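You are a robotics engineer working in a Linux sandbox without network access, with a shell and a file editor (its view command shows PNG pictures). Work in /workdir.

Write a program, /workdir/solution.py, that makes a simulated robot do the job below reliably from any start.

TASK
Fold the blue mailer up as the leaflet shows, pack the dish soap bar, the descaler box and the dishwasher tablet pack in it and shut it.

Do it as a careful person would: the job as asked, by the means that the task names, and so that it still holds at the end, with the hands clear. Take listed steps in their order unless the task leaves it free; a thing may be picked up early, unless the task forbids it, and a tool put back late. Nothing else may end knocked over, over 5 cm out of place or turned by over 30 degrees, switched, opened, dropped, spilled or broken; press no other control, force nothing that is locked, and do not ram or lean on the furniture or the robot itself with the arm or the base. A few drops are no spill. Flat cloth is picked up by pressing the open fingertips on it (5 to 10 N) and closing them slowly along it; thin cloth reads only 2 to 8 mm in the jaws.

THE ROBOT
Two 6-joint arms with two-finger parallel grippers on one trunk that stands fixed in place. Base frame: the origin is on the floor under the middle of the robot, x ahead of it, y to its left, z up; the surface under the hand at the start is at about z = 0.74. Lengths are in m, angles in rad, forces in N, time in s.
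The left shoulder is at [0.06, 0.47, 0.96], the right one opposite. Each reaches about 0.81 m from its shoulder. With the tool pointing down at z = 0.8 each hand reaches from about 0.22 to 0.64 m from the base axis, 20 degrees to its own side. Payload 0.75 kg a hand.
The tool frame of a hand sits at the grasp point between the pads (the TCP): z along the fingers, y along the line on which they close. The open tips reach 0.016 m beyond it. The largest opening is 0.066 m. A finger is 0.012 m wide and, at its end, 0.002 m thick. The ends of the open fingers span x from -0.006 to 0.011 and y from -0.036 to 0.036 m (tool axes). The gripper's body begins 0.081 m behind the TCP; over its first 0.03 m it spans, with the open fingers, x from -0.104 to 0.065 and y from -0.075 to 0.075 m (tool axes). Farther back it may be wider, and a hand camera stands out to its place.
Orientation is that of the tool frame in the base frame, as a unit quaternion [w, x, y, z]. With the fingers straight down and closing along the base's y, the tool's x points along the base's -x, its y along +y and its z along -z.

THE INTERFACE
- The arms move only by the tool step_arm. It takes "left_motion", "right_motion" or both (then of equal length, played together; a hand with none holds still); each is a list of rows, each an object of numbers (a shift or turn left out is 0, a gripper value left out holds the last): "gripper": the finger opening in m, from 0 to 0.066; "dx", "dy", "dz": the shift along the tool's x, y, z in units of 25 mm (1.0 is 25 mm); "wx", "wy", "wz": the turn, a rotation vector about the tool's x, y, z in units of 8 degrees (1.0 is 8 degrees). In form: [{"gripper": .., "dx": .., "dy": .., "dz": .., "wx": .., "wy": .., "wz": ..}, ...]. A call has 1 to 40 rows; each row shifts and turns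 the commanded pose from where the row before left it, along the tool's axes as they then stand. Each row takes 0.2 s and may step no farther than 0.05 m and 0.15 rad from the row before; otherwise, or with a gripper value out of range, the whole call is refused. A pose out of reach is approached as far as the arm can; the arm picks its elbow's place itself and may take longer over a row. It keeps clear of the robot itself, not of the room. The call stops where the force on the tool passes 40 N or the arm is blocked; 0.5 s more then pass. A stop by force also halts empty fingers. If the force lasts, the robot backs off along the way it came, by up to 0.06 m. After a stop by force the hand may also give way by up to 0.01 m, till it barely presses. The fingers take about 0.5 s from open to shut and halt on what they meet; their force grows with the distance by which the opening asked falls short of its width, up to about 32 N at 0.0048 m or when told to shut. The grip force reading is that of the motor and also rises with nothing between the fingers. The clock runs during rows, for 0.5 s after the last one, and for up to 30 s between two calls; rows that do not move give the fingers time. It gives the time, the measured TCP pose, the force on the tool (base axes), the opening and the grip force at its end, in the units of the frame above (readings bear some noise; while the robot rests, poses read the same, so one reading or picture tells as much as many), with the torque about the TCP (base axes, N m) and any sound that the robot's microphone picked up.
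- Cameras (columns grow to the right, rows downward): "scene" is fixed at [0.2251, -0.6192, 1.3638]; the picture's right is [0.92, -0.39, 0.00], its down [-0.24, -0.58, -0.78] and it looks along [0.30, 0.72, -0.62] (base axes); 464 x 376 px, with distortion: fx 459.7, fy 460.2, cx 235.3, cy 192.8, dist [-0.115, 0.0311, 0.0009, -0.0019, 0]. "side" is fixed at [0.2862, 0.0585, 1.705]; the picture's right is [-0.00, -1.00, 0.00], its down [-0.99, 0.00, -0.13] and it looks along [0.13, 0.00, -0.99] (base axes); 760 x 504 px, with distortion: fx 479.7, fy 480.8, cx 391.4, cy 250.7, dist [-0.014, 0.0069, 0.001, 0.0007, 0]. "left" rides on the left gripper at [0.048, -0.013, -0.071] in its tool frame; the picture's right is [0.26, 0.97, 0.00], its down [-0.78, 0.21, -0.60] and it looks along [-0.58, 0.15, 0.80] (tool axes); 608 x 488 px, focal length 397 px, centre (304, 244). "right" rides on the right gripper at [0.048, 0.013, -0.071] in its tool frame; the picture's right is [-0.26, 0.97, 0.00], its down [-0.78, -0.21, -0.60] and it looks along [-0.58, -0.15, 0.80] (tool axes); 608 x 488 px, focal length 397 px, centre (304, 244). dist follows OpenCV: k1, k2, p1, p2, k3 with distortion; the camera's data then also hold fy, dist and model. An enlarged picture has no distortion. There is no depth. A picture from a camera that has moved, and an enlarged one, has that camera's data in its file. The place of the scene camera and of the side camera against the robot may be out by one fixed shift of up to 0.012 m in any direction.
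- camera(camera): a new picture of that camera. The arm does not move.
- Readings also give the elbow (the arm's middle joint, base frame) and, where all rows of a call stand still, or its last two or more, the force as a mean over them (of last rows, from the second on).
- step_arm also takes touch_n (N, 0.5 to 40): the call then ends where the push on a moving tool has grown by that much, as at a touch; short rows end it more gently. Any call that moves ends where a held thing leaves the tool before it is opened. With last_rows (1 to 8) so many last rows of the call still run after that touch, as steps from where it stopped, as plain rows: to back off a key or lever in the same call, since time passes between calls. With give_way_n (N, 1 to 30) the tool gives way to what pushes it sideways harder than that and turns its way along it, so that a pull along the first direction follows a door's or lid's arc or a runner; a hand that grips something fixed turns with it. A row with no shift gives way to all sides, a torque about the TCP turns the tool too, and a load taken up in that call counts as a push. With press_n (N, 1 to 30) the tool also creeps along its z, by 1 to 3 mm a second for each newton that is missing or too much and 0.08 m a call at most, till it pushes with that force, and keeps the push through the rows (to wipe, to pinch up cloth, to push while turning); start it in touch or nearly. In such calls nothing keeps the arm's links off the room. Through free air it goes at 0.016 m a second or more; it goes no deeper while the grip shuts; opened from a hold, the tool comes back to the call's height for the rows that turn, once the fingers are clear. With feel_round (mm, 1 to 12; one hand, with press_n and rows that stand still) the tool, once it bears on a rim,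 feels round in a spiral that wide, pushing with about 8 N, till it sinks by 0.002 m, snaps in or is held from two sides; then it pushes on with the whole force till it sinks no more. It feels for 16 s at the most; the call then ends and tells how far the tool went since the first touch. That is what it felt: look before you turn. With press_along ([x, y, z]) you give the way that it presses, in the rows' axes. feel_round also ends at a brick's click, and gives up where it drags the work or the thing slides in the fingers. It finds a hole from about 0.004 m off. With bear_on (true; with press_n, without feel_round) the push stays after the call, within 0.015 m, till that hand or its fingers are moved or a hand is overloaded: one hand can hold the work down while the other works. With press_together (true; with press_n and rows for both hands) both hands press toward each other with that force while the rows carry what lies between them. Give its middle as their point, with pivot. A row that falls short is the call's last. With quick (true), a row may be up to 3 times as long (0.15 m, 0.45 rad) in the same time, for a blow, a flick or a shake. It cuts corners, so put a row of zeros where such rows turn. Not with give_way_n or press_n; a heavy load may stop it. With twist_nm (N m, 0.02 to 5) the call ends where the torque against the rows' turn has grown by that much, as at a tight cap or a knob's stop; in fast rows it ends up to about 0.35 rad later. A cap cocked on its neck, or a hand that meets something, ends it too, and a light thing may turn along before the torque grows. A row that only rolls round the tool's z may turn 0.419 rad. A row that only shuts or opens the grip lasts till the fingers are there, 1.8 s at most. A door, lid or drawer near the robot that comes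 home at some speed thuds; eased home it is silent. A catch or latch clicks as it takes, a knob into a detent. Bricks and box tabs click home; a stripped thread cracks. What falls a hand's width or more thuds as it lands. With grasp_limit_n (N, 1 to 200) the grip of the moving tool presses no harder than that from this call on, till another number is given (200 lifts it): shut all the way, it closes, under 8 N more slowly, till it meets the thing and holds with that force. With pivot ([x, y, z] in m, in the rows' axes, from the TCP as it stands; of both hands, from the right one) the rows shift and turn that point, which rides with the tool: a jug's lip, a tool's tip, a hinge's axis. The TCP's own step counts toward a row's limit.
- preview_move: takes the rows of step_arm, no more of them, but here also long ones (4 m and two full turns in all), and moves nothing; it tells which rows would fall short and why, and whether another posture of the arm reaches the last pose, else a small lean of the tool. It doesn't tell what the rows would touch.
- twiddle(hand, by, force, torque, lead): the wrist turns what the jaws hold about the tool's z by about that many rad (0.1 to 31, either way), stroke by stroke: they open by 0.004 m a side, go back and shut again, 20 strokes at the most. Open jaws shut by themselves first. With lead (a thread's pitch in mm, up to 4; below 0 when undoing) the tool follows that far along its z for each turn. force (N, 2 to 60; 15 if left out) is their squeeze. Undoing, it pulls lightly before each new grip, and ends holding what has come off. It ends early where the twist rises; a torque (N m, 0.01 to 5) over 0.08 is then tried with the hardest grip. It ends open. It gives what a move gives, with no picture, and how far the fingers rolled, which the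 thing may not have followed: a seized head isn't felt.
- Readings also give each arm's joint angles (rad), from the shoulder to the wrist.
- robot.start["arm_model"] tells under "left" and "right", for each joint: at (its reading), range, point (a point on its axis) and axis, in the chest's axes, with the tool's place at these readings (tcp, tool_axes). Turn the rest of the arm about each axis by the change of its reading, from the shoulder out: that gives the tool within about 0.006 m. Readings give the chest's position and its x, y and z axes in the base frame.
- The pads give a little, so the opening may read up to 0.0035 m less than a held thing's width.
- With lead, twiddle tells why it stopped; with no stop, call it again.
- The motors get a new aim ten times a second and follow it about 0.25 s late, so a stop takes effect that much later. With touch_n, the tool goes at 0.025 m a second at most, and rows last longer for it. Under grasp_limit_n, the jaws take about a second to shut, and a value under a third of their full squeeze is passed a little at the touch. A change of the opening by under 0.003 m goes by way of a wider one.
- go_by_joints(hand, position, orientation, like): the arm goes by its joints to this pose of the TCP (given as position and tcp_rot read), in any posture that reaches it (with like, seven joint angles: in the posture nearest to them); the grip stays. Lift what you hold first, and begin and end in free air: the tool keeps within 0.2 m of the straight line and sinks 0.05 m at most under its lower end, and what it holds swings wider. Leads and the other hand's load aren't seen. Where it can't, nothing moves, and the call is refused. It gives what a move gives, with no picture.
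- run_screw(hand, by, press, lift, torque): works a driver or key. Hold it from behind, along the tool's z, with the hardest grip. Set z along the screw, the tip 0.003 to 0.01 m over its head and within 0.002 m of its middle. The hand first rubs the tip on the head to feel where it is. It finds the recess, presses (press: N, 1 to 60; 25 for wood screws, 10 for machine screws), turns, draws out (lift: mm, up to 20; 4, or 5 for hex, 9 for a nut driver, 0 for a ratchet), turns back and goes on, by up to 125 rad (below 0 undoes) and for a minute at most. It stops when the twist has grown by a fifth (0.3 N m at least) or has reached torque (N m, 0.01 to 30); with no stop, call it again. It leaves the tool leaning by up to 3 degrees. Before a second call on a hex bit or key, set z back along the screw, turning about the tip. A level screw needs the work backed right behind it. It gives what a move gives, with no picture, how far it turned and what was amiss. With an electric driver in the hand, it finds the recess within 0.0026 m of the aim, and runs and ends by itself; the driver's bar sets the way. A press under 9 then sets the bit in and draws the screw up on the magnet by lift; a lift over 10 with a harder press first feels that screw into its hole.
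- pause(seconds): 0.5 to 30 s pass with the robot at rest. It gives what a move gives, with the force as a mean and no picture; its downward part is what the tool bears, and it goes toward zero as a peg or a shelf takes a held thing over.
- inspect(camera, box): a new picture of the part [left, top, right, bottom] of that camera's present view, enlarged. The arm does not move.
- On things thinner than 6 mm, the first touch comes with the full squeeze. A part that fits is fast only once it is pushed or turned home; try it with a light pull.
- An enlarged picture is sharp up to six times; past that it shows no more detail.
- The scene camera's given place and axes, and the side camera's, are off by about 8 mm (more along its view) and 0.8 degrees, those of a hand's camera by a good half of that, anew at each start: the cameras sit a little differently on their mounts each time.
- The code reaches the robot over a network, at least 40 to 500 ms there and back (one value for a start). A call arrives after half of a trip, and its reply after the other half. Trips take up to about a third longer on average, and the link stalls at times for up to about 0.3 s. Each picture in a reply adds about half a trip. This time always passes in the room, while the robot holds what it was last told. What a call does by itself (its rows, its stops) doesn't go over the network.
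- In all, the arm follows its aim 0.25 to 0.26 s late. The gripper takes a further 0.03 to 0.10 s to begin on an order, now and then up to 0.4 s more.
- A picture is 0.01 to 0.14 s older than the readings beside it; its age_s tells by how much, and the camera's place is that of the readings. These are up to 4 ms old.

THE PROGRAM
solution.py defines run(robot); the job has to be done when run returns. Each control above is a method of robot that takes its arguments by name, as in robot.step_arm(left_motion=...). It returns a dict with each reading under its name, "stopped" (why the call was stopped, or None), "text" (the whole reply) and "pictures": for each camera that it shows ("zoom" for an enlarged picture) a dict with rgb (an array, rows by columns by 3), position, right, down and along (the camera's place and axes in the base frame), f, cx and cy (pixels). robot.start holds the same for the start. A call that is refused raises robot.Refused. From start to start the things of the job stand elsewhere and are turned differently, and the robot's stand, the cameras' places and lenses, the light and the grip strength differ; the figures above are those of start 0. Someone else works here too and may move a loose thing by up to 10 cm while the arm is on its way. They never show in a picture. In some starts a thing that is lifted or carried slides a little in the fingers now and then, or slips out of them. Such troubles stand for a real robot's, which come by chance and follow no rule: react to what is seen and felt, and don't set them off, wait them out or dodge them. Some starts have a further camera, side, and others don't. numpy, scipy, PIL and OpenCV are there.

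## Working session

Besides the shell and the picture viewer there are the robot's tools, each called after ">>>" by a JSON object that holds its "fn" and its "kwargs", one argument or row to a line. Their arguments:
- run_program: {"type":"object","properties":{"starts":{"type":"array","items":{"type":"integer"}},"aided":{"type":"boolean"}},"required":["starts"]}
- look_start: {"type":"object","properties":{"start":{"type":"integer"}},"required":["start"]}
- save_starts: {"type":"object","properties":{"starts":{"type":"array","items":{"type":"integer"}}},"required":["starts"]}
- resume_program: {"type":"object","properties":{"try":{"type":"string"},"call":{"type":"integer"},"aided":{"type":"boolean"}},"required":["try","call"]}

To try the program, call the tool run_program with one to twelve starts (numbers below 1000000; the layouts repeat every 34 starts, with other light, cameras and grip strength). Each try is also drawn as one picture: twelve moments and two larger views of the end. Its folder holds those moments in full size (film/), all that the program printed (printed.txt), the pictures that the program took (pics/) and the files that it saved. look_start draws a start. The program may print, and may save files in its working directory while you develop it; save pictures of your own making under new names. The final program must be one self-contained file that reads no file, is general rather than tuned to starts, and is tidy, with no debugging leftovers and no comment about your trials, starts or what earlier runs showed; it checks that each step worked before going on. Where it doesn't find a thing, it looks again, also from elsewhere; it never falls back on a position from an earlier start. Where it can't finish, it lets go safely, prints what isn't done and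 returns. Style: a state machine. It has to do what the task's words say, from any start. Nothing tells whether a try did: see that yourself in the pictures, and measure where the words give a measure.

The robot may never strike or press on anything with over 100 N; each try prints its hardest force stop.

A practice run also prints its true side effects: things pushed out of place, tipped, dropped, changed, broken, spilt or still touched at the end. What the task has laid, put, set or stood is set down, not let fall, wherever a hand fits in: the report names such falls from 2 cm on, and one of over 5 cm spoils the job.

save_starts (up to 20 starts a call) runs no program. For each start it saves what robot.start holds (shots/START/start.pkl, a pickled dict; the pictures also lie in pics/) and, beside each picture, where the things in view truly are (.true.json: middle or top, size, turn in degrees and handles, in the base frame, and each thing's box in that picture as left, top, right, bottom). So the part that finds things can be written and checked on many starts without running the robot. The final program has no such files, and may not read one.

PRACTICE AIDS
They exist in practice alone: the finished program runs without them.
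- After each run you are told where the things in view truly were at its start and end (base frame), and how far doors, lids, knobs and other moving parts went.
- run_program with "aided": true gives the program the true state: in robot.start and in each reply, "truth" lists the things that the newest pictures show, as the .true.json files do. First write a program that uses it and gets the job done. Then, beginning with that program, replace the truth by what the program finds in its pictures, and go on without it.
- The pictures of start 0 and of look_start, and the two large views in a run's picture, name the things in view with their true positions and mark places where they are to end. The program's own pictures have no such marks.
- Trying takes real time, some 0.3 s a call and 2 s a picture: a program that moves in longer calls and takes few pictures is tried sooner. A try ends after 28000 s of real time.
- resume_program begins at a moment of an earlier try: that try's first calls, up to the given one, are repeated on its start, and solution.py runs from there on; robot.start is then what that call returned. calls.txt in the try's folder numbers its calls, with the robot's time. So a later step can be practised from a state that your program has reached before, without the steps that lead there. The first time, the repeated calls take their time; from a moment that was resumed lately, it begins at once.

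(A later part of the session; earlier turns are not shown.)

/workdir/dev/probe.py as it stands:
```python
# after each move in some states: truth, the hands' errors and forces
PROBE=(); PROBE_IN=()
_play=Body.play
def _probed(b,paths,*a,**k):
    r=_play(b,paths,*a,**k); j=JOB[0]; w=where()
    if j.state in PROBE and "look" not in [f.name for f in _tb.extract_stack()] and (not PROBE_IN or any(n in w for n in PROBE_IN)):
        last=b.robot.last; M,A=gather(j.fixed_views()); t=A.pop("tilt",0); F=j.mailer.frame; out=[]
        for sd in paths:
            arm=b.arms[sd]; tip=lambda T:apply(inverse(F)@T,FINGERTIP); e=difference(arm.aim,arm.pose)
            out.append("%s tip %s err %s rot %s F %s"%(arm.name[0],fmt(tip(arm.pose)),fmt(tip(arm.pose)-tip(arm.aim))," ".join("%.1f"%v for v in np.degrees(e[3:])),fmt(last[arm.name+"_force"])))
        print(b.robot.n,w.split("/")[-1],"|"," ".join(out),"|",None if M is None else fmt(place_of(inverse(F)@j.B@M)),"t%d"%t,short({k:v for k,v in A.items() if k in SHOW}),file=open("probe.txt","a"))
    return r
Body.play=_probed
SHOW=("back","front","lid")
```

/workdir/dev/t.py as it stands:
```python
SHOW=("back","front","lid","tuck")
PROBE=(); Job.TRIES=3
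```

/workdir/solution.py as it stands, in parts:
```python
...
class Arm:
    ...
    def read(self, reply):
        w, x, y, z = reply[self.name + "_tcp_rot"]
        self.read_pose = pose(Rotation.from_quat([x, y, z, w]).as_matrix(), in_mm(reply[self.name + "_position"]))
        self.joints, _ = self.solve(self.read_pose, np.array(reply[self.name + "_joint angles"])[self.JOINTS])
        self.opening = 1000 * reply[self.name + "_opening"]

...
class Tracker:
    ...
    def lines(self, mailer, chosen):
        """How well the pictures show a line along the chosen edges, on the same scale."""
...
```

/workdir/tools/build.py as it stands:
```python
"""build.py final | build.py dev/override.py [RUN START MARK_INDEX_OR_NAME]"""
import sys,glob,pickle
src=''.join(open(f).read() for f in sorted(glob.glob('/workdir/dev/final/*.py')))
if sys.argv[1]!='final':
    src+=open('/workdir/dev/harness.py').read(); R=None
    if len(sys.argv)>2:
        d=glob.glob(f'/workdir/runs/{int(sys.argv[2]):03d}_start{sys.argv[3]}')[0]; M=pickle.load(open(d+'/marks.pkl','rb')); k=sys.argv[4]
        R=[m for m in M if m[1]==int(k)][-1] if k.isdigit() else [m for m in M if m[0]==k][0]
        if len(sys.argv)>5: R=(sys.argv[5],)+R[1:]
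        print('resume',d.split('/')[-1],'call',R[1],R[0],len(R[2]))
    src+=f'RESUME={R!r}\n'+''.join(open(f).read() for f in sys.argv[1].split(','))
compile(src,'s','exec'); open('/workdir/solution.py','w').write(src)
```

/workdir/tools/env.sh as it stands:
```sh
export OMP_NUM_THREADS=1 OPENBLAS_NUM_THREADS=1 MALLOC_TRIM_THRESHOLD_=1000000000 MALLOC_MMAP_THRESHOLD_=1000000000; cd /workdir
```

```bash
cd /workdir; cat dev/final/10_geometry.py dev/final/20_arm.py
```

```text
"""Fold the blue mailer, pack the soap, the descaler and the tablet pack in it, and shut it.

Lengths are in mm, with z counted from the table top. Angles are in degrees, joint angles in radians.
The mailer's frame lies under the middle of its base, with x toward the lid and y to the left.
A side is +1 (left) or -1 (right); an end is +1 (back) or -1 (front).
"""
import itertools
from functools import cache, partial

import cv2
import numpy as np
from scipy import ndimage
from scipy.spatial import cKDTree
from scipy.spatial.transform import Rotation

LEFT, RIGHT = 1, -1
BACK, FRONT = 1, -1
SIDES = {LEFT: "left", RIGHT: "right"}
ENDS = {BACK: "back", FRONT: "front"}
X, Y, Z = np.eye(3)
TABLE_TOP = np.array([0, 0, 0.74])


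class Trouble(Exception):
    """A step could not be done as planned."""


# ---------------------------------------------------------------- geometry

def sin(degrees):
    return np.sin(np.radians(degrees))


def cos(degrees):
    return np.cos(np.radians(degrees))


def unit(v):
    return np.asarray(v, float) / np.linalg.norm(v)


def in_mm(point):
    return (np.asarray(point, float) - TABLE_TOP) * 1000


def rotation(vector):
    return cv2.Rodrigues(np.asarray(vector, float))[0]


def rotation_vector(matrix):
    return Rotation.from_matrix(matrix).as_rotvec()


def pose(axes, origin):
    T = np.eye(4)
    T[:3, :3], T[:3, 3] = axes, origin
    return T


def shift(x=0, y=0, z=0):
    return pose(np.eye(3), [x, y, z])


def turn(axis, degrees, about=(0, 0, 0)):
    axes = rotation(np.radians(degrees) * np.asarray(axis))
    return pose(axes, about - axes @ about)


def on_table(x, y, yaw=0):
    return shift(x, y) @ turn(Z, yaw)


def place_of(T):
    """x, y and yaw of a pose."""
    return np.array([T[0, 3], T[1, 3], np.degrees(np.arctan2(T[1, 0], T[0, 0]))])


def inverse(T):
    return pose(T[:3, :3].T, -T[:3, :3].T @ T[:3, 3])


def apply(T, points):
    return np.asarray(points) @ T[:3, :3].T + T[:3, 3]


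def axes_from(z, x):
    z = unit(z)
    x = unit(x - z * np.dot(x, z))
    return np.stack([x, np.cross(z, x), z], 1)


def difference(A, B):
    """The shift and the rotation vector that lead from A to B, in the common frame."""
    return np.r_[B[:3, 3] - A[:3, 3], rotation_vector(B[:3, :3] @ A[:3, :3].T)]


def is_near(A, B, mm, degrees):
    step = difference(A, B)
    return np.linalg.norm(step[:3]) < mm and np.linalg.norm(step[3:]) < np.radians(degrees)


def displaced(T, step):
    return pose(rotation(step[3:]) @ T[:3, :3], T[:3, 3] + step[:3])


def line(A, B, pace, swing=0.1):
    """Poses from A (left out) to B, no more than pace mm and swing rad apart."""
    step = difference(A, B)
    n = int(np.ceil(max(np.linalg.norm(step[:3]) / pace, np.linalg.norm(step[3:]) / swing, 1)))
    return [displaced(A, step * (i + 1) / n) for i in range(n)]


def grid(*axes):
    return np.stack(np.meshgrid(*axes, indexing="ij"), -1).astype(float)


def block(x, y, z, spacing=10):
    """Points on the surface of a box."""
    points = grid(*[np.linspace(a, b, int((b - a) / spacing) + 2) for a, b in (x, y, z)])
    surface = np.ones(points.shape[:3], bool)
    surface[1:-1, 1:-1, 1:-1] = False
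    return points[surface]


# ---------------------------------------------------------------- the arms

FINGERTIP = np.array([3.5, 0, 16])
OPEN = 66


def finger_points():
    points = []
    for z in np.r_[16, 12, np.arange(6, -82, -7.0)]:
        xs = np.interp(z, [-66, -58, 16], [-29, -28, -1.5]), np.interp(z, [-81, -62, -52, -36, 16], [16, 27, 27, 17, 8.5])
        ys = np.interp(z, [-81, 16], [6, 0]), np.interp(z, [-81, -42, 16], [27, 24, 1.8])
        points += [(x, y, z) for x in np.linspace(*xs, 3) for y in ys]
    return np.array(points)


FINGER = finger_points()
GRIPPER_BODY = np.vstack([block((-25, 15), (-75, 75), (-110, -81), 14), block((15, 30), (-45, 45), (-110, -81), 20),
                          block((-104, -55), (-22, 22), (-145, -83), 16), block((-32, 28), (-30, 30), (-230, -110), 22)])


def hand_points(side, opening):
    """Points on the surface of a gripper, in its tool frame."""
    finger = FINGER + opening / 2 * Y
    camera = block((42, 65), (-12, 12), (-90, -65), 13) - side * 13 * Y
    return np.vstack([finger, finger * [1, -1, 1], GRIPPER_BODY, camera])


class Arm:
    """One arm: its kinematics, where it truly is, and the orders that make its soft joints follow an aim."""

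    JOINTS = [0, 1, 3, 4, 5, 6]
    FRICTION_LAG = np.radians([0.25, 0.27, 0.24, 0.12, 0.15, 0.3])
    SAG = np.radians([0, 1.0, 0.98, 3.5, 0.7, 0])
    STIFFNESS = np.array([45, 265, 227, 12, 60, 12.0])
    PER_METRE = np.array([1e-3, 1e-3, 1e-3, 1, 1, 1])

    def __init__(self, start, side):
        self.side, self.name = side, SIDES[side]
        model = start["arm_model"][self.name]
        chest = pose(np.array(start["chest axes"], float).T, in_mm(start["chest position"]))
        self.rest, self.limits, points, axes = (np.array(model[key], float)[self.JOINTS]
                                                for key in ("at", "range", "point", "axis"))
        self.points = apply(chest, 1000 * points)
        self.axes = np.array([unit(chest[:3, :3] @ axis) for axis in axes])
        self.tool = pose(Rotation.from_matrix(chest[:3, :3] @ np.array(model["tool_axes"]).T).as_matrix(),
                         apply(chest, 1000 * np.array(model["tcp"])))
        self.cross = np.array([np.cross(np.eye(3), axis) for axis in self.axes])
        self.offsets, self.base = np.zeros(6), np.eye(4)
        self.read(start)
        self.grip = self.opening
        self.camera = self.given_camera = inverse(self.read_pose) @ camera_pose(start["pictures"][self.name])
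        self.held = np.zeros((0, 3))
        self.forget_orders()

    def read(self, reply):
        w, x, y, z = reply[self.name + "_tcp_rot"]
        self.read_pose = pose(Rotation.from_quat([x, y, z, w]).as_matrix(), in_mm(reply[self.name + "_position"]))
        self.joints, _ = self.solve(self.read_pose, np.array(reply[self.name + "_joint angles"])[self.JOINTS])
        self.opening = 1000 * reply[self.name + "_opening"]

    def forget_orders(self):
        """Take the place where the arm is as its aim, as the robot does after a stop."""
        self.goal = self.joints.copy()
        self.drift, self.trim, self.load = np.zeros(6), np.zeros(6), np.zeros(3)
        self.order = self.order_for(self.goal)
        self.anchored = False

    def chain(self, q):
        """The tool's pose, and each joint's point and axis."""
        angle = (q - self.rest)[:, None, None]
        turns = np.eye(3) + np.sin(angle) * self.cross + (1 - np.cos(angle)) * self.cross @ self.cross
        R, p, points, axes = np.eye(3), np.zeros(3), [], []
        for joint, point, axis in zip(turns, self.points, self.axes):
            points.append(R @ point + p)
            axes.append(R @ axis)
            R, p = R @ joint, p + R @ (point - joint @ point)
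        return pose(R, p) @ self.tool, np.array(points), np.array(axes)

    def solve(self, target, q):
        for _ in range(25):
            T, points, axes = self.chain(q)
            error = difference(T, target) * self.PER_METRE
            if np.abs(error).max() < 2e-5:
                break
            J = np.hstack([np.cross(axes, T[:3, 3] - points), axes]).T * self.PER_METRE[:, None]
            step = np.linalg.solve(J.T @ J + 1e-5 * np.eye(6), J.T @ error)
            q = q + step * min(1, 0.4 / np.abs(step).max())
        return q, np.abs(error).max() < 1e-3

    def pose_at(self, q):
        return self.base @ self.chain(q + self.offsets)[0]

    @property
    def pose(self):
        return self.pose_at(self.joints)

    @property
    def aim(self):
        return self.pose_at(self.goal)

    def allows(self, q, margin=0.03):
        return bool((q > self.limits[:, 0] + margin).all() and (q < self.limits[:, 1] - margin).all())

    def posture(self, target, reach=615):
        """Joint readings that put the tool at target with the wrist bent its usual way, or None."""
        target = inverse(self.base) @ target
        if np.linalg.norm(apply(target, -200 * Z) - self.points[1]) > reach:
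            return None
        for roll, spin in ((0, 0), (1.3, -2), (-1.3, 2)):
            q, found = self.solve(target, np.array([0.9, 0.4, 1.8, roll, 0.9, spin]))
            if q[4] < 0:
                q, found = self.solve(target, q + [0, 0, 0, np.pi, -2 * q[4], np.pi])
            q = (q - self.offsets + np.pi) % (2 * np.pi) - np.pi
            if found and self.allows(q):
                return q
        return None

    def is_easy(self, target):
        """Whether the arm reaches target with room to spare in all joints."""
        q = self.posture(target, 603)
        return q is not None and q[4] > 0.25 and self.allows(q, np.array([0.1, 0.1, 0.1, 0.3, 0.1, 0.1]))

    def trace(self, poses):
        """Joint readings along poses that follow on from the present aim."""
        q, path = self.goal + self.offsets, []
        for T in poses:
            q, found = self.solve(inverse(self.base) @ T, q)
            if not (found and self.allows(q - self.offsets)):
                raise Trouble(f"the {self.name} arm cannot reach {np.round(T[:3, 3])}")
            path.append(q - self.offsets)
        return path

    def order_for(self, q):
        """The joint angles to ask for so that the arm rests at q, bearing its weight and pushing with its load."""
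        T, points, axes = self.chain(q)
        levers = [np.cross(axes, p - points) / 1000 for p in (points[2], points[4], apply(T, [-50, 0, -120]), T[:3, 3])]
        index = np.arange(6)
        sag = self.SAG * (0.6 * levers[0][:, 2] * (index < 2) + 1.12 * levers[1][:, 2] * (index < 3) + levers[2][:, 2])
        lag = self.FRICTION_LAG + 0.41 * np.abs(sag) * (index < 3)
        return q + sag + levers[3] @ self.load / self.STIFFNESS + self.drift * lag + self.trim

    def subdivided(self, path, pace, swing):
        """The joint path with points put in, so that the tool steps no more than pace mm and swing rad."""
        points, a = [], self.goal
        for b in path:
            n = max(1, int(np.ceil(np.abs(b - a).max() / 0.22)))
            while True:
                part = np.linspace(a, b, n + 1)
                poses = [self.pose_at(q) for q in part]
                steps = np.array([difference(A, B) for A, B in zip(poses, poses[1:])])
                excess = max(np.linalg.norm(steps[:, :3], axis=1).max() / pace,
                             np.linalg.norm(steps[:, 3:], axis=1).max() / swing)
                if excess <= 1.02:
                    break
                n = max(n + 1, int(n * excess))
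            points += list(part[1:])
            a = b
        return points

    def rows(self, path, load):
        """Rows for step_arm along a joint path, over which the push changes evenly to load (N, base axes)."""
        rows, before = [], self.chain(self.order)[0]
        for q, push in zip(path, np.linspace(self.load, load, len(path) + 1)[1:]):
            self.drift = np.clip(self.drift + (q - self.goal) / 0.002, -1, 1)
            self.goal, self.load = q, push
            change = self.order_for(q) - self.order
            size = difference(before, self.chain(self.order + change)[0])
            self.order = self.order + change / max(1, np.linalg.norm(size[:3]) / 47, np.linalg.norm(size[3:]) / 0.143)
            after = self.chain(self.order)[0]
            step = inverse(before) @ after
            values = np.r_[step[:3, 3] / 25, np.degrees(rotation_vector(step[:3, :3])) / 8]
            rows.append(dict(zip(("dx", "dy", "dz", "wx", "wy", "wz"), values.tolist())))
            before = after
        return rows

    def learn(self):
        """Take up half of the error that is left after a free move."""
        self.trim = self.trim + np.where(np.abs(self.drift) > 0.9, 0.5 * (self.goal - self.joints), 0)

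    def balls(self):
        """Balls (x, y, z, radius) that take in the whole arm as it stands."""
        T, points, _ = self.chain(self.joints + self.offsets)
        links = np.vstack([np.linspace(points[1], points[2], 8), np.linspace(points[2], points[4], 9)])
        centres = np.vstack([links, apply(T, [[0, 0, -150], [-80, 0, -115], [0, 40, -85], [0, -40, -85], [0, 0, -40]])])
        return np.c_[apply(self.base, centres), [60] * len(links) + [50] * 5]

    def shape(self, q, opening=None):
        """Points on the gripper, on what it holds and on the forearm."""
        T, points, axes = self.chain(q + self.offsets)
        hand = np.vstack([hand_points(self.side, self.grip if opening is None else opening), self.held])
        across = axes_from(axes[3], axes[4])
        ring = 35 * np.array([[cos(a), sin(a), 0] for a in range(0, 360, 45)]) @ across.T
        spine = points[4] - np.arange(0, 300, 30)[:, None] * across[:, 2] * np.sign(across[:, 2] @ (points[4] - points[2]))
        return apply(self.base, np.vstack([apply(T, hand), (spine[:, None] + ring).reshape(-1, 3)]))
```

```bash
cd /workdir; . tools/env.sh; python3 - <<'E'
s=open('tools/build.py').read()
s=s.replace("compile(src,'s','exec')","if sys.argv[1]=='final': src=''.join(l for l in src.splitlines(True) if not l.rstrip().endswith('# DEV'))\ncompile(src,'s','exec')")
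open('tools/build.py','w').write(s)
E
python3 tools/build.py final; grep -c DEV solution.py; cp solution.py tmp/solution_077.py; python3 -m pyflakes solution.py 2>&1 | head; python3 tools/build.py dev/aid.py,dev/probe.py,dev/t.py
```

```text
0
python3.13: No module named pyflakes
```

>>> {"fn": "run_program", "kwargs": {
  "starts": [204,205,206,207,208,209,210,211,212,213],
  "aided": true
}}

```text
start 204: the program ran to its end; ended at 1025 s after 689 calls; force stops 0; side effects: none; picture: runs/077_start204/film.png
truly, at the start (base frame, m): blue mailer middle [0.348, -0.039, 0.741], turned -71.0 degrees; dish soap bar middle [0.389, 0.256, 0.749], turned -152.0 degrees; blue mailer inside top [0.352, -0.038, 0.743], turned -71.0 degrees; descaler box middle [0.56, 0.254, 0.748], turned -131.0 degrees; dishwasher tablet pack middle [0.512, -0.218, 0.748], turned -144.0 degrees; blue mailer right outer wall middle [0.386, -0.148, 0.741], turned to -0.0 degrees (shut 90.0, open 0.0); blue mailer right wall top middle [0.397, -0.181, 0.741], turned to -0.0 degrees (shut 90.0, open 0.0); blue mailer right back ear middle [0.452, -0.109, 0.741], turned to 0.0 degrees (shut 90.0, open 0.0); blue mailer right inner wall middle [0.408, -0.213, 0.741], turned to -0.0 degrees (shut 90.0, open 0.0); blue mailer right front ear middle [0.31, -0.158, 0.741], turned to -0.0 degrees (shut 90.0, open 0.0); blue mailer back wall middle [0.421, -0.014, 0.741], turned to -0.0 degrees (shut 90.0, open 0.0); blue mailer front wall middle [0.275, -0.065, 0.741], turned to 0.0 degrees (shut 90.0, open 0.0); blue mailer right lid wing middle [0.522, -0.079, 0.741], turned to 0.0 degrees (shut 90.0, open 0.0); vent tube middle [0.422, 0.375, 0.8], turned -90.0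 degrees; blue mailer lid middle [0.492, 0.011, 0.741], turned to -0.0 degrees (shut 90.0, open 0.0); vent tube middle [0.492, 0.375, 0.8], turned -90.0 degrees
truly, at the end (base frame, m): blue mailer middle [0.366, -0.029, 0.741], turned -86.0 degrees; dish soap bar middle [0.368, -0.029, 0.769], turned -176.0 degrees; blue mailer inside top [0.37, -0.029, 0.743], turned -86.0 degrees; descaler box middle [0.371, 0.003, 0.751], turned -180.0 degrees; dishwasher tablet pack middle [0.372, -0.054, 0.751], turned -177.0 degrees; vent tube middle [0.422, 0.375, 0.8], turned -90.0 degrees; vent tube middle [0.492, 0.375, 0.8], turned -90.0 degrees; vent tube middle [0.562, 0.375, 0.8], turned -90.0 degrees; bottle teat middle [0.402, 0.465, 0.758], turned -90.0 degrees; blue mailer right wall top middle [0.372, -0.109, 0.805], turned to 82.5 degrees (shut 90.0, open 0.0); bottle teat middle [0.487, 0.465, 0.758], turned -90.0 degrees; blue mailer right outer wall middle [0.372, -0.113, 0.773], turned to 89.6 degrees (shut 90.0, open 0.0); blue mailer right front ear middle [0.344, -0.111, 0.773], turned to 89.3 degrees (shut 90.0, open 0.0); blue mailer right inner wall middle [0.371, -0.106, 0.775], turned to 96.8 degrees (shut 90.0, open 0.0); blue mailer right lid wing middle [0.373, -0.098, 0.78], turned to 98.8 degrees (shut 90.0, open 0.0); blue mailer right back ear middle [0.397, -0.108, 0.771], turned to 89.4 degrees (shut 90.0, open 0.0)
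truly, parts that move: blue mailer right outer wall turns from 90 (shut) to 0 (open) degrees: -0 at the start, -0.1 to 90.4 on the way, 89.6 at the end; blue mailer right wall top turns from 90 (shut) to 0 (open) degrees: -0 at the start, -0 to 95.7 on the way, 82.5 at the end; blue mailer right back ear turns from 90 (shut) to 0 (open) degrees: 0 at the start, -43.3 to 142.7 on the way, 89.4 at the end; blue mailer right inner wall turns from 90 (shut) to 0 (open) degrees: -0 at the start, -0 to 109.6 on the way, 96.8 at the end; blue mailer right front ear turns from 90 (shut) to 0 (open) degrees: -0 at the start, -49.8 to 137.9 on the way, 89.3 at the end; blue mailer back wall turns from 90 (shut) to 0 (open) degrees: -0 at the start, -0 to 153.5 on the way, 91.2 at the end; blue mailer front wall turns from 90 (shut) to 0 (open) degrees: 0 at the start, 0 to 155.3 on the way, 85.8 at the end; blue mailer right lid wing turns from 90 (shut) to 0 (open) degrees: 0 at the start, 0 to 172 on the way, 98.8 at the end
calls 689 time 1024.6 MB 325

start 205: the program ran to its end; ended at 1460 s after 800 calls; force stops 0; side effects: none; picture: runs/077_start205/film.png
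truly, at the start (base frame, m): blue mailer middle [0.297, 0.082, 0.741], turned -118.0 degrees; dish soap bar middle [0.369, 0.366, 0.749], turned 89.0 degrees; blue mailer inside top [0.3, 0.08, 0.743], turned -118.0 degrees; descaler box middle [0.473, 0.339, 0.748], turned -22.0 degrees; dishwasher tablet pack middle [0.28, -0.183, 0.748], turned 65.0 degrees; blue mailer right outer wall middle [0.243, -0.019, 0.741], turned to -0.0 degrees (shut 90.0, open 0.0); blue mailer right back ear middle [0.317, -0.041, 0.741], turned to 0.0 degrees (shut 90.0, open 0.0); blue mailer right wall top middle [0.227, -0.05, 0.741], turned to -0.0 degrees (shut 90.0, open 0.0); blue mailer back wall middle [0.365, 0.046, 0.741], turned to -0.0 degrees (shut 90.0, open 0.0); vent tube middle [0.392, 0.475, 0.8], turned -90.0 degrees; blue mailer right front ear middle [0.184, 0.029, 0.741], turned to -0.0 degrees (shut 90.0, open 0.0); vent tube middle [0.462, 0.475, 0.8], turned -90.0 degrees; blue mailer right inner wall middle [0.211, -0.08, 0.741], turned to -0.0 degrees (shut 90.0, open 0.0); blue mailer right lid wing middle [0.387, -0.072, 0.741], turned to 0.0 degrees (shut 90.0, open 0.0); vent tube middle [0.322, 0.475, 0.8], turned -90.0 degrees; blue mailer front wall middle [0.229, 0.118, 0.741], turned to 0.0 degrees (shut 90.0, open 0.0)
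truly, at the end (base frame, m): blue mailer middle [0.369, -0.029, 0.741], turned -88.0 degrees; dish soap bar middle [0.369, -0.03, 0.769], turned 2.0 degrees; blue mailer inside top [0.373, -0.029, 0.743], turned -88.0 degrees; descaler box middle [0.373, 0.006, 0.751], turned 178.0 degrees; dishwasher tablet pack middle [0.372, -0.051, 0.751], turned -179.0 degrees; vent tube middle [0.392, 0.475, 0.8], turned -90.0 degrees; vent tube middle [0.322, 0.475, 0.8], turned -90.0 degrees; vent tube middle [0.462, 0.475, 0.8], turned -90.0 degrees; blue mailer right wall top middle [0.372, -0.109, 0.805], turned to 82.4 degrees (shut 90.0, open 0.0); blue mailer right outer wall middle [0.372, -0.113, 0.773], turned to 89.6 degrees (shut 90.0, open 0.0); blue mailer right front ear middle [0.344, -0.11, 0.773], turned to 89.3 degrees (shut 90.0, open 0.0); blue mailer right inner wall middle [0.372, -0.106, 0.775], turned to 96.9 degrees (shut 90.0, open 0.0); blue mailer right back ear middle [0.397, -0.108, 0.771], turned to 89.4 degrees (shut 90.0, open 0.0); blue mailer right lid wing middle [0.374, -0.097, 0.78], turned to 99.4 degrees (shut 90.0, open 0.0); blue mailer left wall top middle [0.366, 0.051, 0.805], turned to 86.4 degrees (shut 90.0, open 0.0); bottle teat middle [0.387, 0.565, 0.758], turned -90.0 degrees
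truly, parts that move: blue mailer right outer wall turns from 90 (shut) to 0 (open) degrees: -0 at the start, -0.1 to 90.5 on the way, 89.6 at the end; blue mailer right back ear turns from 90 (shut) to 0 (open) degrees: 0 at the start, -47.1 to 142.3 on the way, 89.4 at the end; blue mailer right wall top turns from 90 (shut) to 0 (open) degrees: -0 at the start, -0.9 to 96.2 on the way, 82.4 at the end; blue mailer back wall turns from 90 (shut) to 0 (open) degrees: -0 at the start, -0 to 154.6 on the way, 91.2 at the end; blue mailer right front ear turns from 90 (shut) to 0 (open) degrees: -0 at the start, -46.6 to 141.1 on the way, 89.3 at the end; blue mailer right inner wall turns from 90 (shut) to 0 (open) degrees: -0 at the start, -0 to 107.3 on the way, 96.9 at the end; blue mailer right lid wing turns from 90 (shut) to 0 (open) degrees: 0 at the start, -0.2 to 172 on the way, 99.4 at the end; blue mailer front wall turns from 90 (shut) to 0 (open) degrees: 0 at the start, 0 to 154.2 on the way, 86.1 at the end
calls 800 time 1460.1 MB 317

start 206: the program ran to its end; ended at 1041 s after 722 calls; force stops 0; side effects: none; picture: runs/077_start206/film.png
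truly, at the start (base frame, m): blue mailer middle [0.39, 0.039, 0.741], turned -123.0 degrees; dish soap bar middle [0.313, 0.362, 0.749], turned -170.0 degrees; blue mailer inside top [0.394, 0.037, 0.743], turned -123.0 degrees; descaler box middle [0.43, 0.323, 0.748], turned -21.0 degrees; dishwasher tablet pack middle [0.287, -0.225, 0.748], turned 25.0 degrees; blue mailer right front ear middle [0.273, -0.004, 0.741], turned to -0.0 degrees (shut 90.0, open 0.0); blue mailer right outer wall middle [0.328, -0.058, 0.741], turned to -0.0 degrees (shut 90.0, open 0.0); blue mailer right wall top middle [0.309, -0.087, 0.741], turned to -0.0 degrees (shut 90.0, open 0.0); blue mailer right inner wall middle [0.291, -0.115, 0.741], turned to -0.0 degrees (shut 90.0, open 0.0); blue mailer front wall middle [0.326, 0.081, 0.741], turned to 0.0 degrees (shut 90.0, open 0.0); blue mailer right back ear middle [0.4, -0.085, 0.741], turned to 0.0 degrees (shut 90.0, open 0.0); blue mailer left front ear middle [0.381, 0.164, 0.741], turned to -0.0 degrees (shut 90.0, open 0.0); blue mailer left inner wall middle [0.49, 0.194, 0.741], turned to -0.0 degrees (shut 90.0, open 0.0); blue mailer left wall top middle [0.471, 0.165, 0.741], turned to -0.0 degrees (shut 90.0, open 0.0); blue mailer left outer wall middle [0.453, 0.136, 0.741], turned to -0.0 degrees (shut 90.0, open 0.0); blue mailer back wall middle [0.455, -0.003, 0.741], turned to -0.0 degrees (shut 90.0, open 0.0)
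truly, at the end (base frame, m): blue mailer middle [0.361, -0.018, 0.741], turned -86.0 degrees; dish soap bar middle [0.362, -0.017, 0.769], turned 4.0 degrees; blue mailer inside top [0.365, -0.018, 0.743], turned -86.0 degrees; descaler box middle [0.362, 0.016, 0.751], turned -170.0 degrees; dishwasher tablet pack middle [0.366, -0.042, 0.751], turned -177.0 degrees; vent tube middle [0.372, 0.475, 0.8], turned -90.0 degrees; vent tube middle [0.442, 0.475, 0.8], turned -90.0 degrees; vent tube middle [0.512, 0.475, 0.8], turned -90.0 degrees; blue mailer right wall top middle [0.367, -0.098, 0.805], turned to 81.2 degrees (shut 90.0, open 0.0); blue mailer right outer wall middle [0.367, -0.102, 0.773], turned to 89.6 degrees (shut 90.0, open 0.0); blue mailer right front ear middle [0.338, -0.1, 0.773], turned to 89.3 degrees (shut 90.0, open 0.0); blue mailer right inner wall middle [0.366, -0.095, 0.775], turned to 98.1 degrees (shut 90.0, open 0.0); blue mailer right back ear middle [0.392, -0.097, 0.771], turned to 89.4 degrees (shut 90.0, open 0.0); blue mailer right lid wing middle [0.368, -0.087, 0.78], turned to 98.8 degrees (shut 90.0, open 0.0); blue mailer left wall top middle [0.356, 0.062, 0.805], turned to 89.7 degrees (shut 90.0, open 0.0); bottle teat middle [0.352, 0.565, 0.758], turned -90.0 degrees
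truly, parts that move: blue mailer right front ear turns from 90 (shut) to 0 (open) degrees: -0 at the start, -45.6 to 135.9 on the way, 89.3 at the end; blue mailer right outer wall turns from 90 (shut) to 0 (open) degrees: -0 at the start, -0.1 to 90.4 on the way, 89.6 at the end; blue mailer right wall top turns from 90 (shut) to 0 (open) degrees: -0 at the start, -0 to 97.6 on the way, 81.2 at the end; blue mailer right inner wall turns from 90 (shut) to 0 (open) degrees: -0 at the start, -0 to 111.5 on the way, 98.1 at the end; blue mailer front wall turns from 90 (shut) to 0 (open) degrees: 0 at the start, 0 to 154.1 on the way, 83.5 at the end; blue mailer right back ear turns from 90 (shut) to 0 (open) degrees: 0 at the start, -44.1 to 140.3 on the way, 89.4 at the end; blue mailer left front ear turns from 90 (shut) to 0 (open) degrees: -0 at the start, -45.5 to 135.9 on the way, 89.3 at the end; blue mailer left inner wall turns from 90 (shut) to 0 (open) degrees: -0 at the start, -0 to 109.5 on the way, 89.7 at the end
calls 722 time 1040.8 MB 325

start 207: the program ran to its end; ended at 1457 s after 841 calls; force stops 0; side effects: none; picture: runs/077_start207/film.png
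truly, at the start (base frame, m): blue mailer middle [0.325, -0.175, 0.741], turned -78.0 degrees; dish soap bar middle [0.507, 0.131, 0.749], turned 107.0 degrees; blue mailer inside top [0.329, -0.174, 0.743], turned -78.0 degrees; descaler box middle [0.299, 0.141, 0.748], turned -66.0 degrees; dishwasher tablet pack middle [0.519, -0.321, 0.748], turned -84.0 degrees; blue mailer right outer wall middle [0.349, -0.287, 0.741], turned to -0.0 degrees (shut 90.0, open 0.0); blue mailer right wall top middle [0.356, -0.321, 0.741], turned to -0.0 degrees (shut 90.0, open 0.0); blue mailer right inner wall middle [0.363, -0.354, 0.741], turned to -0.0 degrees (shut 90.0, open 0.0); blue mailer right front ear middle [0.272, -0.288, 0.741], turned to -0.0 degrees (shut 90.0, open 0.0); blue mailer right back ear middle [0.419, -0.256, 0.741], turned to 0.0 degrees (shut 90.0, open 0.0); blue mailer front wall middle [0.25, -0.191, 0.741], turned to 0.0 degrees (shut 90.0, open 0.0); blue mailer back wall middle [0.401, -0.159, 0.741], turned to -0.0 degrees (shut 90.0, open 0.0); blue mailer right lid wing middle [0.493, -0.236, 0.741], turned to 0.0 degrees (shut 90.0, open 0.0); blue mailer lid middle [0.474, -0.143, 0.741], turned to -0.0 degrees (shut 90.0, open 0.0); blue mailer left inner wall middle [0.287, 0.005, 0.741], turned to -0.0 degrees (shut 90.0, open 0.0); vent tube middle [0.372, 0.275, 0.8], turned -90.0 degrees
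truly, at the end (base frame, m): blue mailer middle [0.346, -0.07, 0.741], turned -100.0 degrees; dish soap bar middle [0.35, -0.072, 0.769], turned 169.0 degrees; blue mailer inside top [0.35, -0.071, 0.743], turned -100.0 degrees; descaler box middle [0.358, -0.039, 0.751], turned -11.0 degrees; dishwasher tablet pack middle [0.343, -0.096, 0.751], turned -10.0 degrees; vent tube middle [0.372, 0.275, 0.8], turned -90.0 degrees; vent tube middle [0.442, 0.275, 0.8], turned -90.0 degrees; vent tube middle [0.512, 0.275, 0.8], turned -90.0 degrees; bottle teat middle [0.352, 0.365, 0.758], turned -90.0 degrees; bottle teat middle [0.437, 0.365, 0.758], turned -90.0 degrees; blue mailer right wall top middle [0.333, -0.149, 0.805], turned to 82.3 degrees (shut 90.0, open 0.0); pink teat cover middle [0.312, 0.49, 0.759], turned -90.0 degrees; blue mailer right back ear middle [0.357, -0.153, 0.771], turned to 89.4 degrees (shut 90.0, open 0.0); blue mailer right outer wall middle [0.332, -0.152, 0.773], turned to 89.6 degrees (shut 90.0, open 0.0); blue mailer right inner wall middle [0.333, -0.145, 0.775], turned to 97.0 degrees (shut 90.0, open 0.0); blue mailer right lid wing middle [0.337, -0.138, 0.78], turned to 99.3 degrees (shut 90.0, open 0.0)
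truly, parts that move: blue mailer right outer wall turns from 90 (shut) to 0 (open) degrees: -0 at the start, -0.4 to 90.4 on the way, 89.6 at the end; blue mailer right wall top turns from 90 (shut) to 0 (open) degrees: -0 at the start, -0 to 98.6 on the way, 82.3 at the end; blue mailer right inner wall turns from 90 (shut) to 0 (open) degrees: -0 at the start, -0 to 110.9 on the way, 97 at the end; blue mailer right front ear turns from 90 (shut) to 0 (open) degrees: -0 at the start, -48.2 to 144.4 on the way, 89.3 at the end; blue mailer right back ear turns from 90 (shut) to 0 (open) degrees: 0 at the start, -42.8 to 140.5 on the way, 89.4 at the end; blue mailer front wall turns from 90 (shut) to 0 (open) degrees: 0 at the start, 0 to 154.5 on the way, 85.4 at the end; blue mailer back wall turns from 90 (shut) to 0 (open) degrees: -0 at the start, -0 to 153.3 on the way, 91.2 at the end; blue mailer right lid wing turns from 90 (shut) to 0 (open) degrees: 0 at the start, 0 to 172 on the way, 99.3 at the end
calls 841 time 1456.5 MB 324

start 208: the program ran to its end; ended at 1423 s after 769 calls; force stops 0; side effects: none; picture: runs/077_start208/film.png
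truly, at the start (base frame, m): blue mailer middle [0.358, -0.042, 0.741], turned -81.0 degrees; dish soap bar middle [0.439, 0.187, 0.749], turned 149.0 degrees; blue mailer inside top [0.362, -0.042, 0.743], turned -81.0 degrees; descaler box middle [0.568, 0.2, 0.748], turned -156.0 degrees; dishwasher tablet pack middle [0.53, -0.267, 0.748], turned -20.0 degrees; blue mailer right outer wall middle [0.376, -0.156, 0.741], turned to -0.0 degrees (shut 90.0, open 0.0); blue mailer right wall top middle [0.382, -0.19, 0.741], turned to -0.0 degrees (shut 90.0, open 0.0); blue mailer right inner wall middle [0.387, -0.224, 0.741], turned to -0.0 degrees (shut 90.0, open 0.0); blue mailer right front ear middle [0.299, -0.153, 0.741], turned to -0.0 degrees (shut 90.0, open 0.0); blue mailer right back ear middle [0.448, -0.129, 0.741], turned to 0.0 degrees (shut 90.0, open 0.0); vent tube middle [0.372, 0.375, 0.8], turned -90.0 degrees; blue mailer left inner wall middle [0.329, 0.139, 0.741], turned to -0.0 degrees (shut 90.0, open 0.0); blue mailer left wall top middle [0.334, 0.106, 0.741], turned to -0.0 degrees (shut 90.0, open 0.0); vent tube middle [0.442, 0.375, 0.8], turned -90.0 degrees; blue mailer left outer wall middle [0.34, 0.071, 0.741], turned to -0.0 degrees (shut 90.0, open 0.0); blue mailer left back ear middle [0.417, 0.068, 0.741], turned to 0.0 degrees (shut 90.0, open 0.0)
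truly, at the end (base frame, m): blue mailer middle [0.362, -0.044, 0.741], turned -93.0 degrees; dish soap bar middle [0.366, -0.042, 0.769], turned -4.0 degrees; blue mailer inside top [0.366, -0.044, 0.743], turned -93.0 degrees; descaler box middle [0.371, -0.007, 0.751], turned 174.0 degrees; dishwasher tablet pack middle [0.365, -0.066, 0.751], turned -3.0 degrees; vent tube middle [0.372, 0.375, 0.8], turned -90.0 degrees; vent tube middle [0.442, 0.375, 0.8], turned -90.0 degrees; vent tube middle [0.512, 0.375, 0.8], turned -90.0 degrees; blue mailer right wall top middle [0.357, -0.124, 0.805], turned to 82.0 degrees (shut 90.0, open 0.0); bottle teat middle [0.352, 0.465, 0.758], turned -90.0 degrees; bottle teat middle [0.437, 0.465, 0.758], turned -90.0 degrees; blue mailer right outer wall middle [0.357, -0.127, 0.773], turned to 89.6 degrees (shut 90.0, open 0.0); blue mailer right back ear middle [0.382, -0.125, 0.771], turned to 89.4 degrees (shut 90.0, open 0.0); blue mailer right inner wall middle [0.357, -0.12, 0.775], turned to 97.3 degrees (shut 90.0, open 0.0); blue mailer right lid wing middle [0.36, -0.112, 0.78], turned to 99.5 degrees (shut 90.0, open 0.0); blue mailer right front ear middle [0.328, -0.122, 0.773], turned to 89.3 degrees (shut 90.0, open 0.0)
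truly, parts that move: blue mailer right outer wall turns from 90 (shut) to 0 (open) degrees: -0 at the start, -0.1 to 90.4 on the way, 89.6 at the end; blue mailer right wall top turns from 90 (shut) to 0 (open) degrees: -0 at the start, -0 to 99.3 on the way, 82 at the end; blue mailer right inner wall turns from 90 (shut) to 0 (open) degrees: -0 at the start, -0 to 111.5 on the way, 97.3 at the end; blue mailer right front ear turns from 90 (shut) to 0 (open) degrees: -0 at the start, -45.9 to 139.7 on the way, 89.3 at the end; blue mailer right back ear turns from 90 (shut) to 0 (open) degrees: 0 at the start, -44 to 141.6 on the way, 89.4 at the end; blue mailer left inner wall turns from 90 (shut) to 0 (open) degrees: -0 at the start, -0.1 to 111.4 on the way, 96.2 at the end; blue mailer left wall top turns from 90 (shut) to 0 (open) degrees: -0 at the start, -0 to 99.4 on the way, 83.1 at the end; blue mailer left outer wall turns from 90 (shut) to 0 (open) degrees: -0 at the start, -0.2 to 90.3 on the way, 89.6 at the end
calls 769 time 1423.2 MB 323

start 209: the program ran to its end; ended at 1230 s after 831 calls; force stops 0; side effects: none; picture: runs/077_start209/film.png
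truly, at the start (base frame, m): blue mailer middle [0.447, -0.143, 0.741], turned -125.0 degrees; dish soap bar middle [0.365, 0.192, 0.749], turned -116.0 degrees; blue mailer inside top [0.451, -0.145, 0.743], turned -125.0 degrees; descaler box middle [0.616, 0.089, 0.748], turned -18.0 degrees; dishwasher tablet pack middle [0.476, -0.381, 0.748], turned -14.0 degrees; blue mailer left front ear middle [0.443, -0.018, 0.741], turned to -0.0 degrees (shut 90.0, open 0.0); blue mailer right outer wall middle [0.381, -0.237, 0.741], turned to -0.0 degrees (shut 90.0, open 0.0); blue mailer right wall top middle [0.361, -0.265, 0.741], turned to -0.0 degrees (shut 90.0, open 0.0); blue mailer right back ear middle [0.452, -0.267, 0.741], turned to 0.0 degrees (shut 90.0, open 0.0); blue mailer right inner wall middle [0.342, -0.293, 0.741], turned to -0.0 degrees (shut 90.0, open 0.0); blue mailer front wall middle [0.385, -0.098, 0.741], turned to 0.0 degrees (shut 90.0, open 0.0); blue mailer right front ear middle [0.328, -0.181, 0.741], turned to -0.0 degrees (shut 90.0, open 0.0); blue mailer back wall middle [0.511, -0.187, 0.741], turned to -0.0 degrees (shut 90.0, open 0.0); blue mailer right lid wing middle [0.517, -0.307, 0.741], turned to 0.0 degrees (shut 90.0, open 0.0); blue mailer left outer wall middle [0.514, -0.048, 0.741], turned to -0.0 degrees (shut 90.0, open 0.0); blue mailer left wall top middle [0.534, -0.02, 0.741], turned to -0.0 degrees (shut 90.0, open 0.0)
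truly, at the end (base frame, m): blue mailer middle [0.363, -0.058, 0.741], turned -87.0 degrees; dish soap bar middle [0.365, -0.058, 0.769], turned -176.0 degrees; blue mailer inside top [0.367, -0.057, 0.743], turned -87.0 degrees; descaler box middle [0.362, -0.016, 0.751], turned 9.0 degrees; dishwasher tablet pack middle [0.366, -0.081, 0.751], turned 3.0 degrees; vent tube middle [0.472, 0.325, 0.8], turned -90.0 degrees; vent tube middle [0.542, 0.325, 0.8], turned -90.0 degrees; blue mailer right wall top middle [0.367, -0.138, 0.805], turned to 81.0 degrees (shut 90.0, open 0.0); bottle teat middle [0.452, 0.415, 0.758], turned -90.0 degrees; blue mailer right outer wall middle [0.367, -0.141, 0.773], turned to 89.6 degrees (shut 90.0, open 0.0); vent tube middle [0.612, 0.325, 0.8], turned -90.0 degrees; blue mailer right inner wall middle [0.367, -0.134, 0.775], turned to 98.2 degrees (shut 90.0, open 0.0); blue mailer right front ear middle [0.339, -0.139, 0.773], turned to 89.3 degrees (shut 90.0, open 0.0); blue mailer right lid wing middle [0.369, -0.126, 0.78], turned to 98.7 degrees (shut 90.0, open 0.0); blue mailer right back ear middle [0.392, -0.136, 0.771], turned to 89.4 degrees (shut 90.0, open 0.0); bottle teat middle [0.537, 0.415, 0.758], turned -90.0 degrees
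truly, parts that move: blue mailer left front ear turns from 90 (shut) to 0 (open) degrees: -0 at the start, -44.9 to 140.5 on the way, 89.3 at the end; blue mailer right outer wall turns from 90 (shut) to 0 (open) degrees: -0 at the start, -0.1 to 90.4 on the way, 89.6 at the end; blue mailer right wall top turns from 90 (shut) to 0 (open) degrees: -0 at the start, -0 to 99 on the way, 81 at the end; blue mailer right back ear turns from 90 (shut) to 0 (open) degrees: 0 at the start, -46 to 140.9 on the way, 89.4 at the end; blue mailer right inner wall turns from 90 (shut) to 0 (open) degrees: -0 at the start, -0 to 110 on the way, 98.2 at the end; blue mailer front wall turns from 90 (shut) to 0 (open) degrees: 0 at the start, -0.2 to 153.8 on the way, 85.2 at the end; blue mailer right front ear turns from 90 (shut) to 0 (open) degrees: -0 at the start, -44.9 to 141.9 on the way, 89.3 at the end; blue mailer back wall turns from 90 (shut) to 0 (open) degrees: -0 at the start, -0 to 154.4 on the way, 91.2 at the end
calls 831 time 1229.6 MB 323

start 210: the program ran to its end; ended at 1422 s after 725 calls; force stops 0; side effects: none; picture: runs/077_start210/film.png
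truly, at the start (base frame, m): blue mailer middle [0.365, -0.029, 0.741], turned -127.0 degrees; dish soap bar middle [0.316, 0.228, 0.749], turned 21.0 degrees; blue mailer inside top [0.368, -0.032, 0.743], turned -127.0 degrees; descaler box middle [0.515, 0.229, 0.748], turned -91.0 degrees; dishwasher tablet pack middle [0.52, -0.316, 0.748], turned -39.0 degrees; vent tube middle [0.422, 0.375, 0.8], turned -90.0 degrees; blue mailer left front ear middle [0.365, 0.096, 0.741], turned to -0.0 degrees (shut 90.0, open 0.0); vent tube middle [0.492, 0.375, 0.8], turned -90.0 degrees; blue mailer left inner wall middle [0.476, 0.118, 0.741], turned to -0.0 degrees (shut 90.0, open 0.0); blue mailer left wall top middle [0.455, 0.091, 0.741], turned to -0.0 degrees (shut 90.0, open 0.0); blue mailer left outer wall middle [0.434, 0.063, 0.741], turned to -0.0 degrees (shut 90.0, open 0.0); blue mailer right outer wall middle [0.296, -0.121, 0.741], turned to -0.0 degrees (shut 90.0, open 0.0); blue mailer right back ear middle [0.365, -0.154, 0.741], turned to 0.0 degrees (shut 90.0, open 0.0); blue mailer front wall middle [0.304, 0.017, 0.741], turned to 0.0 degrees (shut 90.0, open 0.0); blue mailer right wall top middle [0.275, -0.149, 0.741], turned to -0.0 degrees (shut 90.0, open 0.0); vent tube middle [0.562, 0.375, 0.8], turned -90.0 degrees
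truly, at the end (base frame, m): blue mailer middle [0.362, -0.02, 0.741], turned -89.0 degrees; dish soap bar middle [0.363, -0.02, 0.769], turned -180.0 degrees; blue mailer inside top [0.366, -0.02, 0.743], turned -89.0 degrees; descaler box middle [0.367, 0.019, 0.751], turned 179.0 degrees; dishwasher tablet pack middle [0.366, -0.043, 0.751], turned -1.0 degrees; vent tube middle [0.422, 0.375, 0.8], turned -90.0 degrees; vent tube middle [0.492, 0.375, 0.8], turned -90.0 degrees; vent tube middle [0.562, 0.375, 0.8], turned -90.0 degrees; bottle teat middle [0.402, 0.465, 0.758], turned -90.0 degrees; blue mailer right wall top middle [0.363, -0.1, 0.805], turned to 81.5 degrees (shut 90.0, open 0.0); bottle teat middle [0.487, 0.465, 0.758], turned -90.0 degrees; blue mailer right outer wall middle [0.363, -0.103, 0.773], turned to 89.6 degrees (shut 90.0, open 0.0); blue mailer right inner wall middle [0.363, -0.096, 0.775], turned to 97.8 degrees (shut 90.0, open 0.0); blue mailer right back ear middle [0.388, -0.1, 0.771], turned to 89.4 degrees (shut 90.0, open 0.0); blue mailer right front ear middle [0.336, -0.1, 0.772], turned to 89.4 degrees (shut 90.0, open 0.0); blue mailer right lid wing middle [0.365, -0.088, 0.78], turned to 99.8 degrees (shut 90.0, open 0.0)
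truly, parts that move: blue mailer left front ear turns from 90 (shut) to 0 (open) degrees: -0 at the start, -54.4 to 139.7 on the way, 89.4 at the end; blue mailer left inner wall turns from 90 (shut) to 0 (open) degrees: -0 at the start, -0 to 109.8 on the way, 84.4 at the end; blue mailer left wall top turns from 90 (shut) to 0 (open) degrees: -0 at the start, -0 to 99.3 on the way, 94.9 at the end; blue mailer left outer wall turns from 90 (shut) to 0 (open) degrees: -0 at the start, -0.2 to 90.4 on the way, 89.6 at the end; blue mailer right outer wall turns from 90 (shut) to 0 (open) degrees: -0 at the start, -0.1 to 90.4 on the way, 89.6 at the end; blue mailer right back ear turns from 90 (shut) to 0 (open) degrees: 0 at the start, -49.5 to 141.2 on the way, 89.4 at the end; blue mailer front wall turns from 90 (shut) to 0 (open) degrees: 0 at the start, 0 to 156.6 on the way, 87.9 at the end; blue mailer right wall top turns from 90 (shut) to 0 (open) degrees: -0 at the start, -0 to 99.5 on the way, 81.5 at the end
calls 725 time 1421.3 MB 323

start 211: the program ran to its end; ended at 1241 s after 797 calls; force stops 0; side effects: none; picture: runs/077_start211/film.png
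truly, at the start (base frame, m): blue mailer middle [0.298, -0.124, 0.741], turned -91.0 degrees; dish soap bar middle [0.611, 0.066, 0.749], turned -21.0 degrees; blue mailer inside top [0.302, -0.124, 0.743], turned -91.0 degrees; descaler box middle [0.472, 0.103, 0.748], turned 74.0 degrees; dishwasher tablet pack middle [0.47, -0.347, 0.748], turned 80.0 degrees; blue mailer right back ear middle [0.371, -0.225, 0.741], turned to 0.0 degrees (shut 90.0, open 0.0); blue mailer right outer wall middle [0.295, -0.239, 0.741], turned to -0.0 degrees (shut 90.0, open 0.0); blue mailer right wall top middle [0.295, -0.274, 0.741], turned to -0.0 degrees (shut 90.0, open 0.0); blue mailer right lid wing middle [0.447, -0.222, 0.741], turned to 0.0 degrees (shut 90.0, open 0.0); blue mailer back wall middle [0.375, -0.125, 0.741], turned to -0.0 degrees (shut 90.0, open 0.0); blue mailer right inner wall middle [0.294, -0.308, 0.741], turned to -0.0 degrees (shut 90.0, open 0.0); blue mailer left inner wall middle [0.302, 0.06, 0.741], turned to -0.0 degrees (shut 90.0, open 0.0); blue mailer left wall top middle [0.301, 0.026, 0.741], turned to -0.0 degrees (shut 90.0, open 0.0); blue mailer lid middle [0.45, -0.127, 0.741], turned to -0.0 degrees (shut 90.0, open 0.0); blue mailer right front ear middle [0.22, -0.222, 0.741], turned to -0.0 degrees (shut 90.0, open 0.0); blue mailer left outer wall middle [0.301, -0.009, 0.741], turned to -0.0 degrees (shut 90.0, open 0.0)
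truly, at the end (base frame, m): blue mailer middle [0.336, -0.073, 0.741], turned -86.0 degrees; dish soap bar middle [0.345, 0.058, 0.749], turned 0.0 degrees; blue mailer inside top [0.34, -0.072, 0.743], turned -86.0 degrees; descaler box middle [0.336, -0.038, 0.751], turned -3.0 degrees; dishwasher tablet pack middle [0.343, -0.098, 0.751], turned 5.0 degrees; blue mailer right wall top middle [0.342, -0.153, 0.805], turned to 83.1 degrees (shut 90.0, open 0.0); blue mailer right lid wing middle [0.399, -0.163, 0.847], turned to 0.4 degrees (shut 90.0, open 0.0); blue mailer right front ear middle [0.314, -0.155, 0.773], turned to 89.3 degrees (shut 90.0, open 0.0); blue mailer right outer wall middle [0.342, -0.156, 0.773], turned to 89.5 degrees (shut 90.0, open 0.0); blue mailer right inner wall middle [0.342, -0.149, 0.775], turned to 96.2 degrees (shut 90.0, open 0.0); vent tube middle [0.372, 0.275, 0.8], turned -90.0 degrees; blue mailer right back ear middle [0.371, -0.15, 0.773], turned to 89.3 degrees (shut 90.0, open 0.0); blue mailer front wall middle [0.288, -0.077, 0.773], turned to 84.4 degrees (shut 90.0, open 0.0); blue mailer tuck flap middle [0.398, -0.068, 0.919], turned to -0.0 degrees (shut 90.0, open 0.0); vent tube middle [0.442, 0.275, 0.8], turned -90.0 degrees; blue mailer lid middle [0.392, -0.068, 0.848], turned to 0.4 degrees (shut 90.0, open 0.0)
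truly, parts that move: blue mailer right back ear turns from 90 (shut) to 0 (open) degrees: 0 at the start, -39.8 to 139 on the way, 89.3 at the end; blue mailer right outer wall turns from 90 (shut) to 0 (open) degrees: -0 at the start, -0.1 to 90.4 on the way, 89.5 at the end; blue mailer right wall top turns from 90 (shut) to 0 (open) degrees: -0 at the start, -0 to 95.6 on the way, 83.1 at the end; blue mailer right lid wing turns from 90 (shut) to 0 (open) degrees: 0 at the start, 0 to 0.6 on the way, 0.4 at the end; blue mailer back wall turns from 90 (shut) to 0 (open) degrees: -0 at the start, -0 to 152.5 on the way, 84.3 at the end; blue mailer right inner wall turns from 90 (shut) to 0 (open) degrees: -0 at the start, -0 to 108.9 on the way, 96.2 at the end; blue mailer left inner wall turns from 90 (shut) to 0 (open) degrees: -0 at the start, -0 to 110.5 on the way, 96.7 at the end; blue mailer left wall top turns from 90 (shut) to 0 (open) degrees: -0 at the start, -0.5 to 96 on the way, 82.6 at the end
pack the soap bar: the dish soap bar cannot be reached
FAILED pack the soap bar 740
pack the soap bar: the dish soap bar cannot be reached
FAILED pack the soap bar 762
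pack the soap bar: the dish soap bar cannot be reached
FAILED pack the soap bar 784
Not done: pack the soap bar, fold the left wing, fold the right wing, fold the tuck flap, shut the lid
calls 797 time 1240.4 MB 324

start 212: the program ran to its end; ended at 1502 s after 785 calls; force stops 0; side effects: none; picture: runs/077_start212/film.png
truly, at the start (base frame, m): blue mailer middle [0.353, -0.085, 0.741], turned -95.0 degrees; dish soap bar middle [0.407, 0.223, 0.749], turned 66.0 degrees; blue mailer inside top [0.357, -0.085, 0.743], turned -95.0 degrees; descaler box middle [0.475, 0.098, 0.748], turned -68.0 degrees; dishwasher tablet pack middle [0.486, -0.31, 0.748], turned -120.0 degrees; blue mailer left wall top middle [0.366, 0.064, 0.741], turned to -0.0 degrees (shut 90.0, open 0.0); blue mailer left inner wall middle [0.369, 0.098, 0.741], turned to -0.0 degrees (shut 90.0, open 0.0); blue mailer left outer wall middle [0.363, 0.03, 0.741], turned to -0.0 degrees (shut 90.0, open 0.0); blue mailer left front ear middle [0.286, 0.021, 0.741], turned to -0.0 degrees (shut 90.0, open 0.0); blue mailer left back ear middle [0.437, 0.008, 0.741], turned to 0.0 degrees (shut 90.0, open 0.0); blue mailer right wall top middle [0.339, -0.234, 0.741], turned to -0.0 degrees (shut 90.0, open 0.0); blue mailer right inner wall middle [0.336, -0.268, 0.741], turned to -0.0 degrees (shut 90.0, open 0.0); blue mailer right back ear middle [0.419, -0.191, 0.741], turned to 0.0 degrees (shut 90.0, open 0.0); blue mailer right outer wall middle [0.342, -0.199, 0.741], turned to -0.0 degrees (shut 90.0, open 0.0); blue mailer right lid wing middle [0.495, -0.193, 0.741], turned to 0.0 degrees (shut 90.0, open 0.0); blue mailer front wall middle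 [0.276, -0.078, 0.741], turned to 0.0 degrees (shut 90.0, open 0.0)
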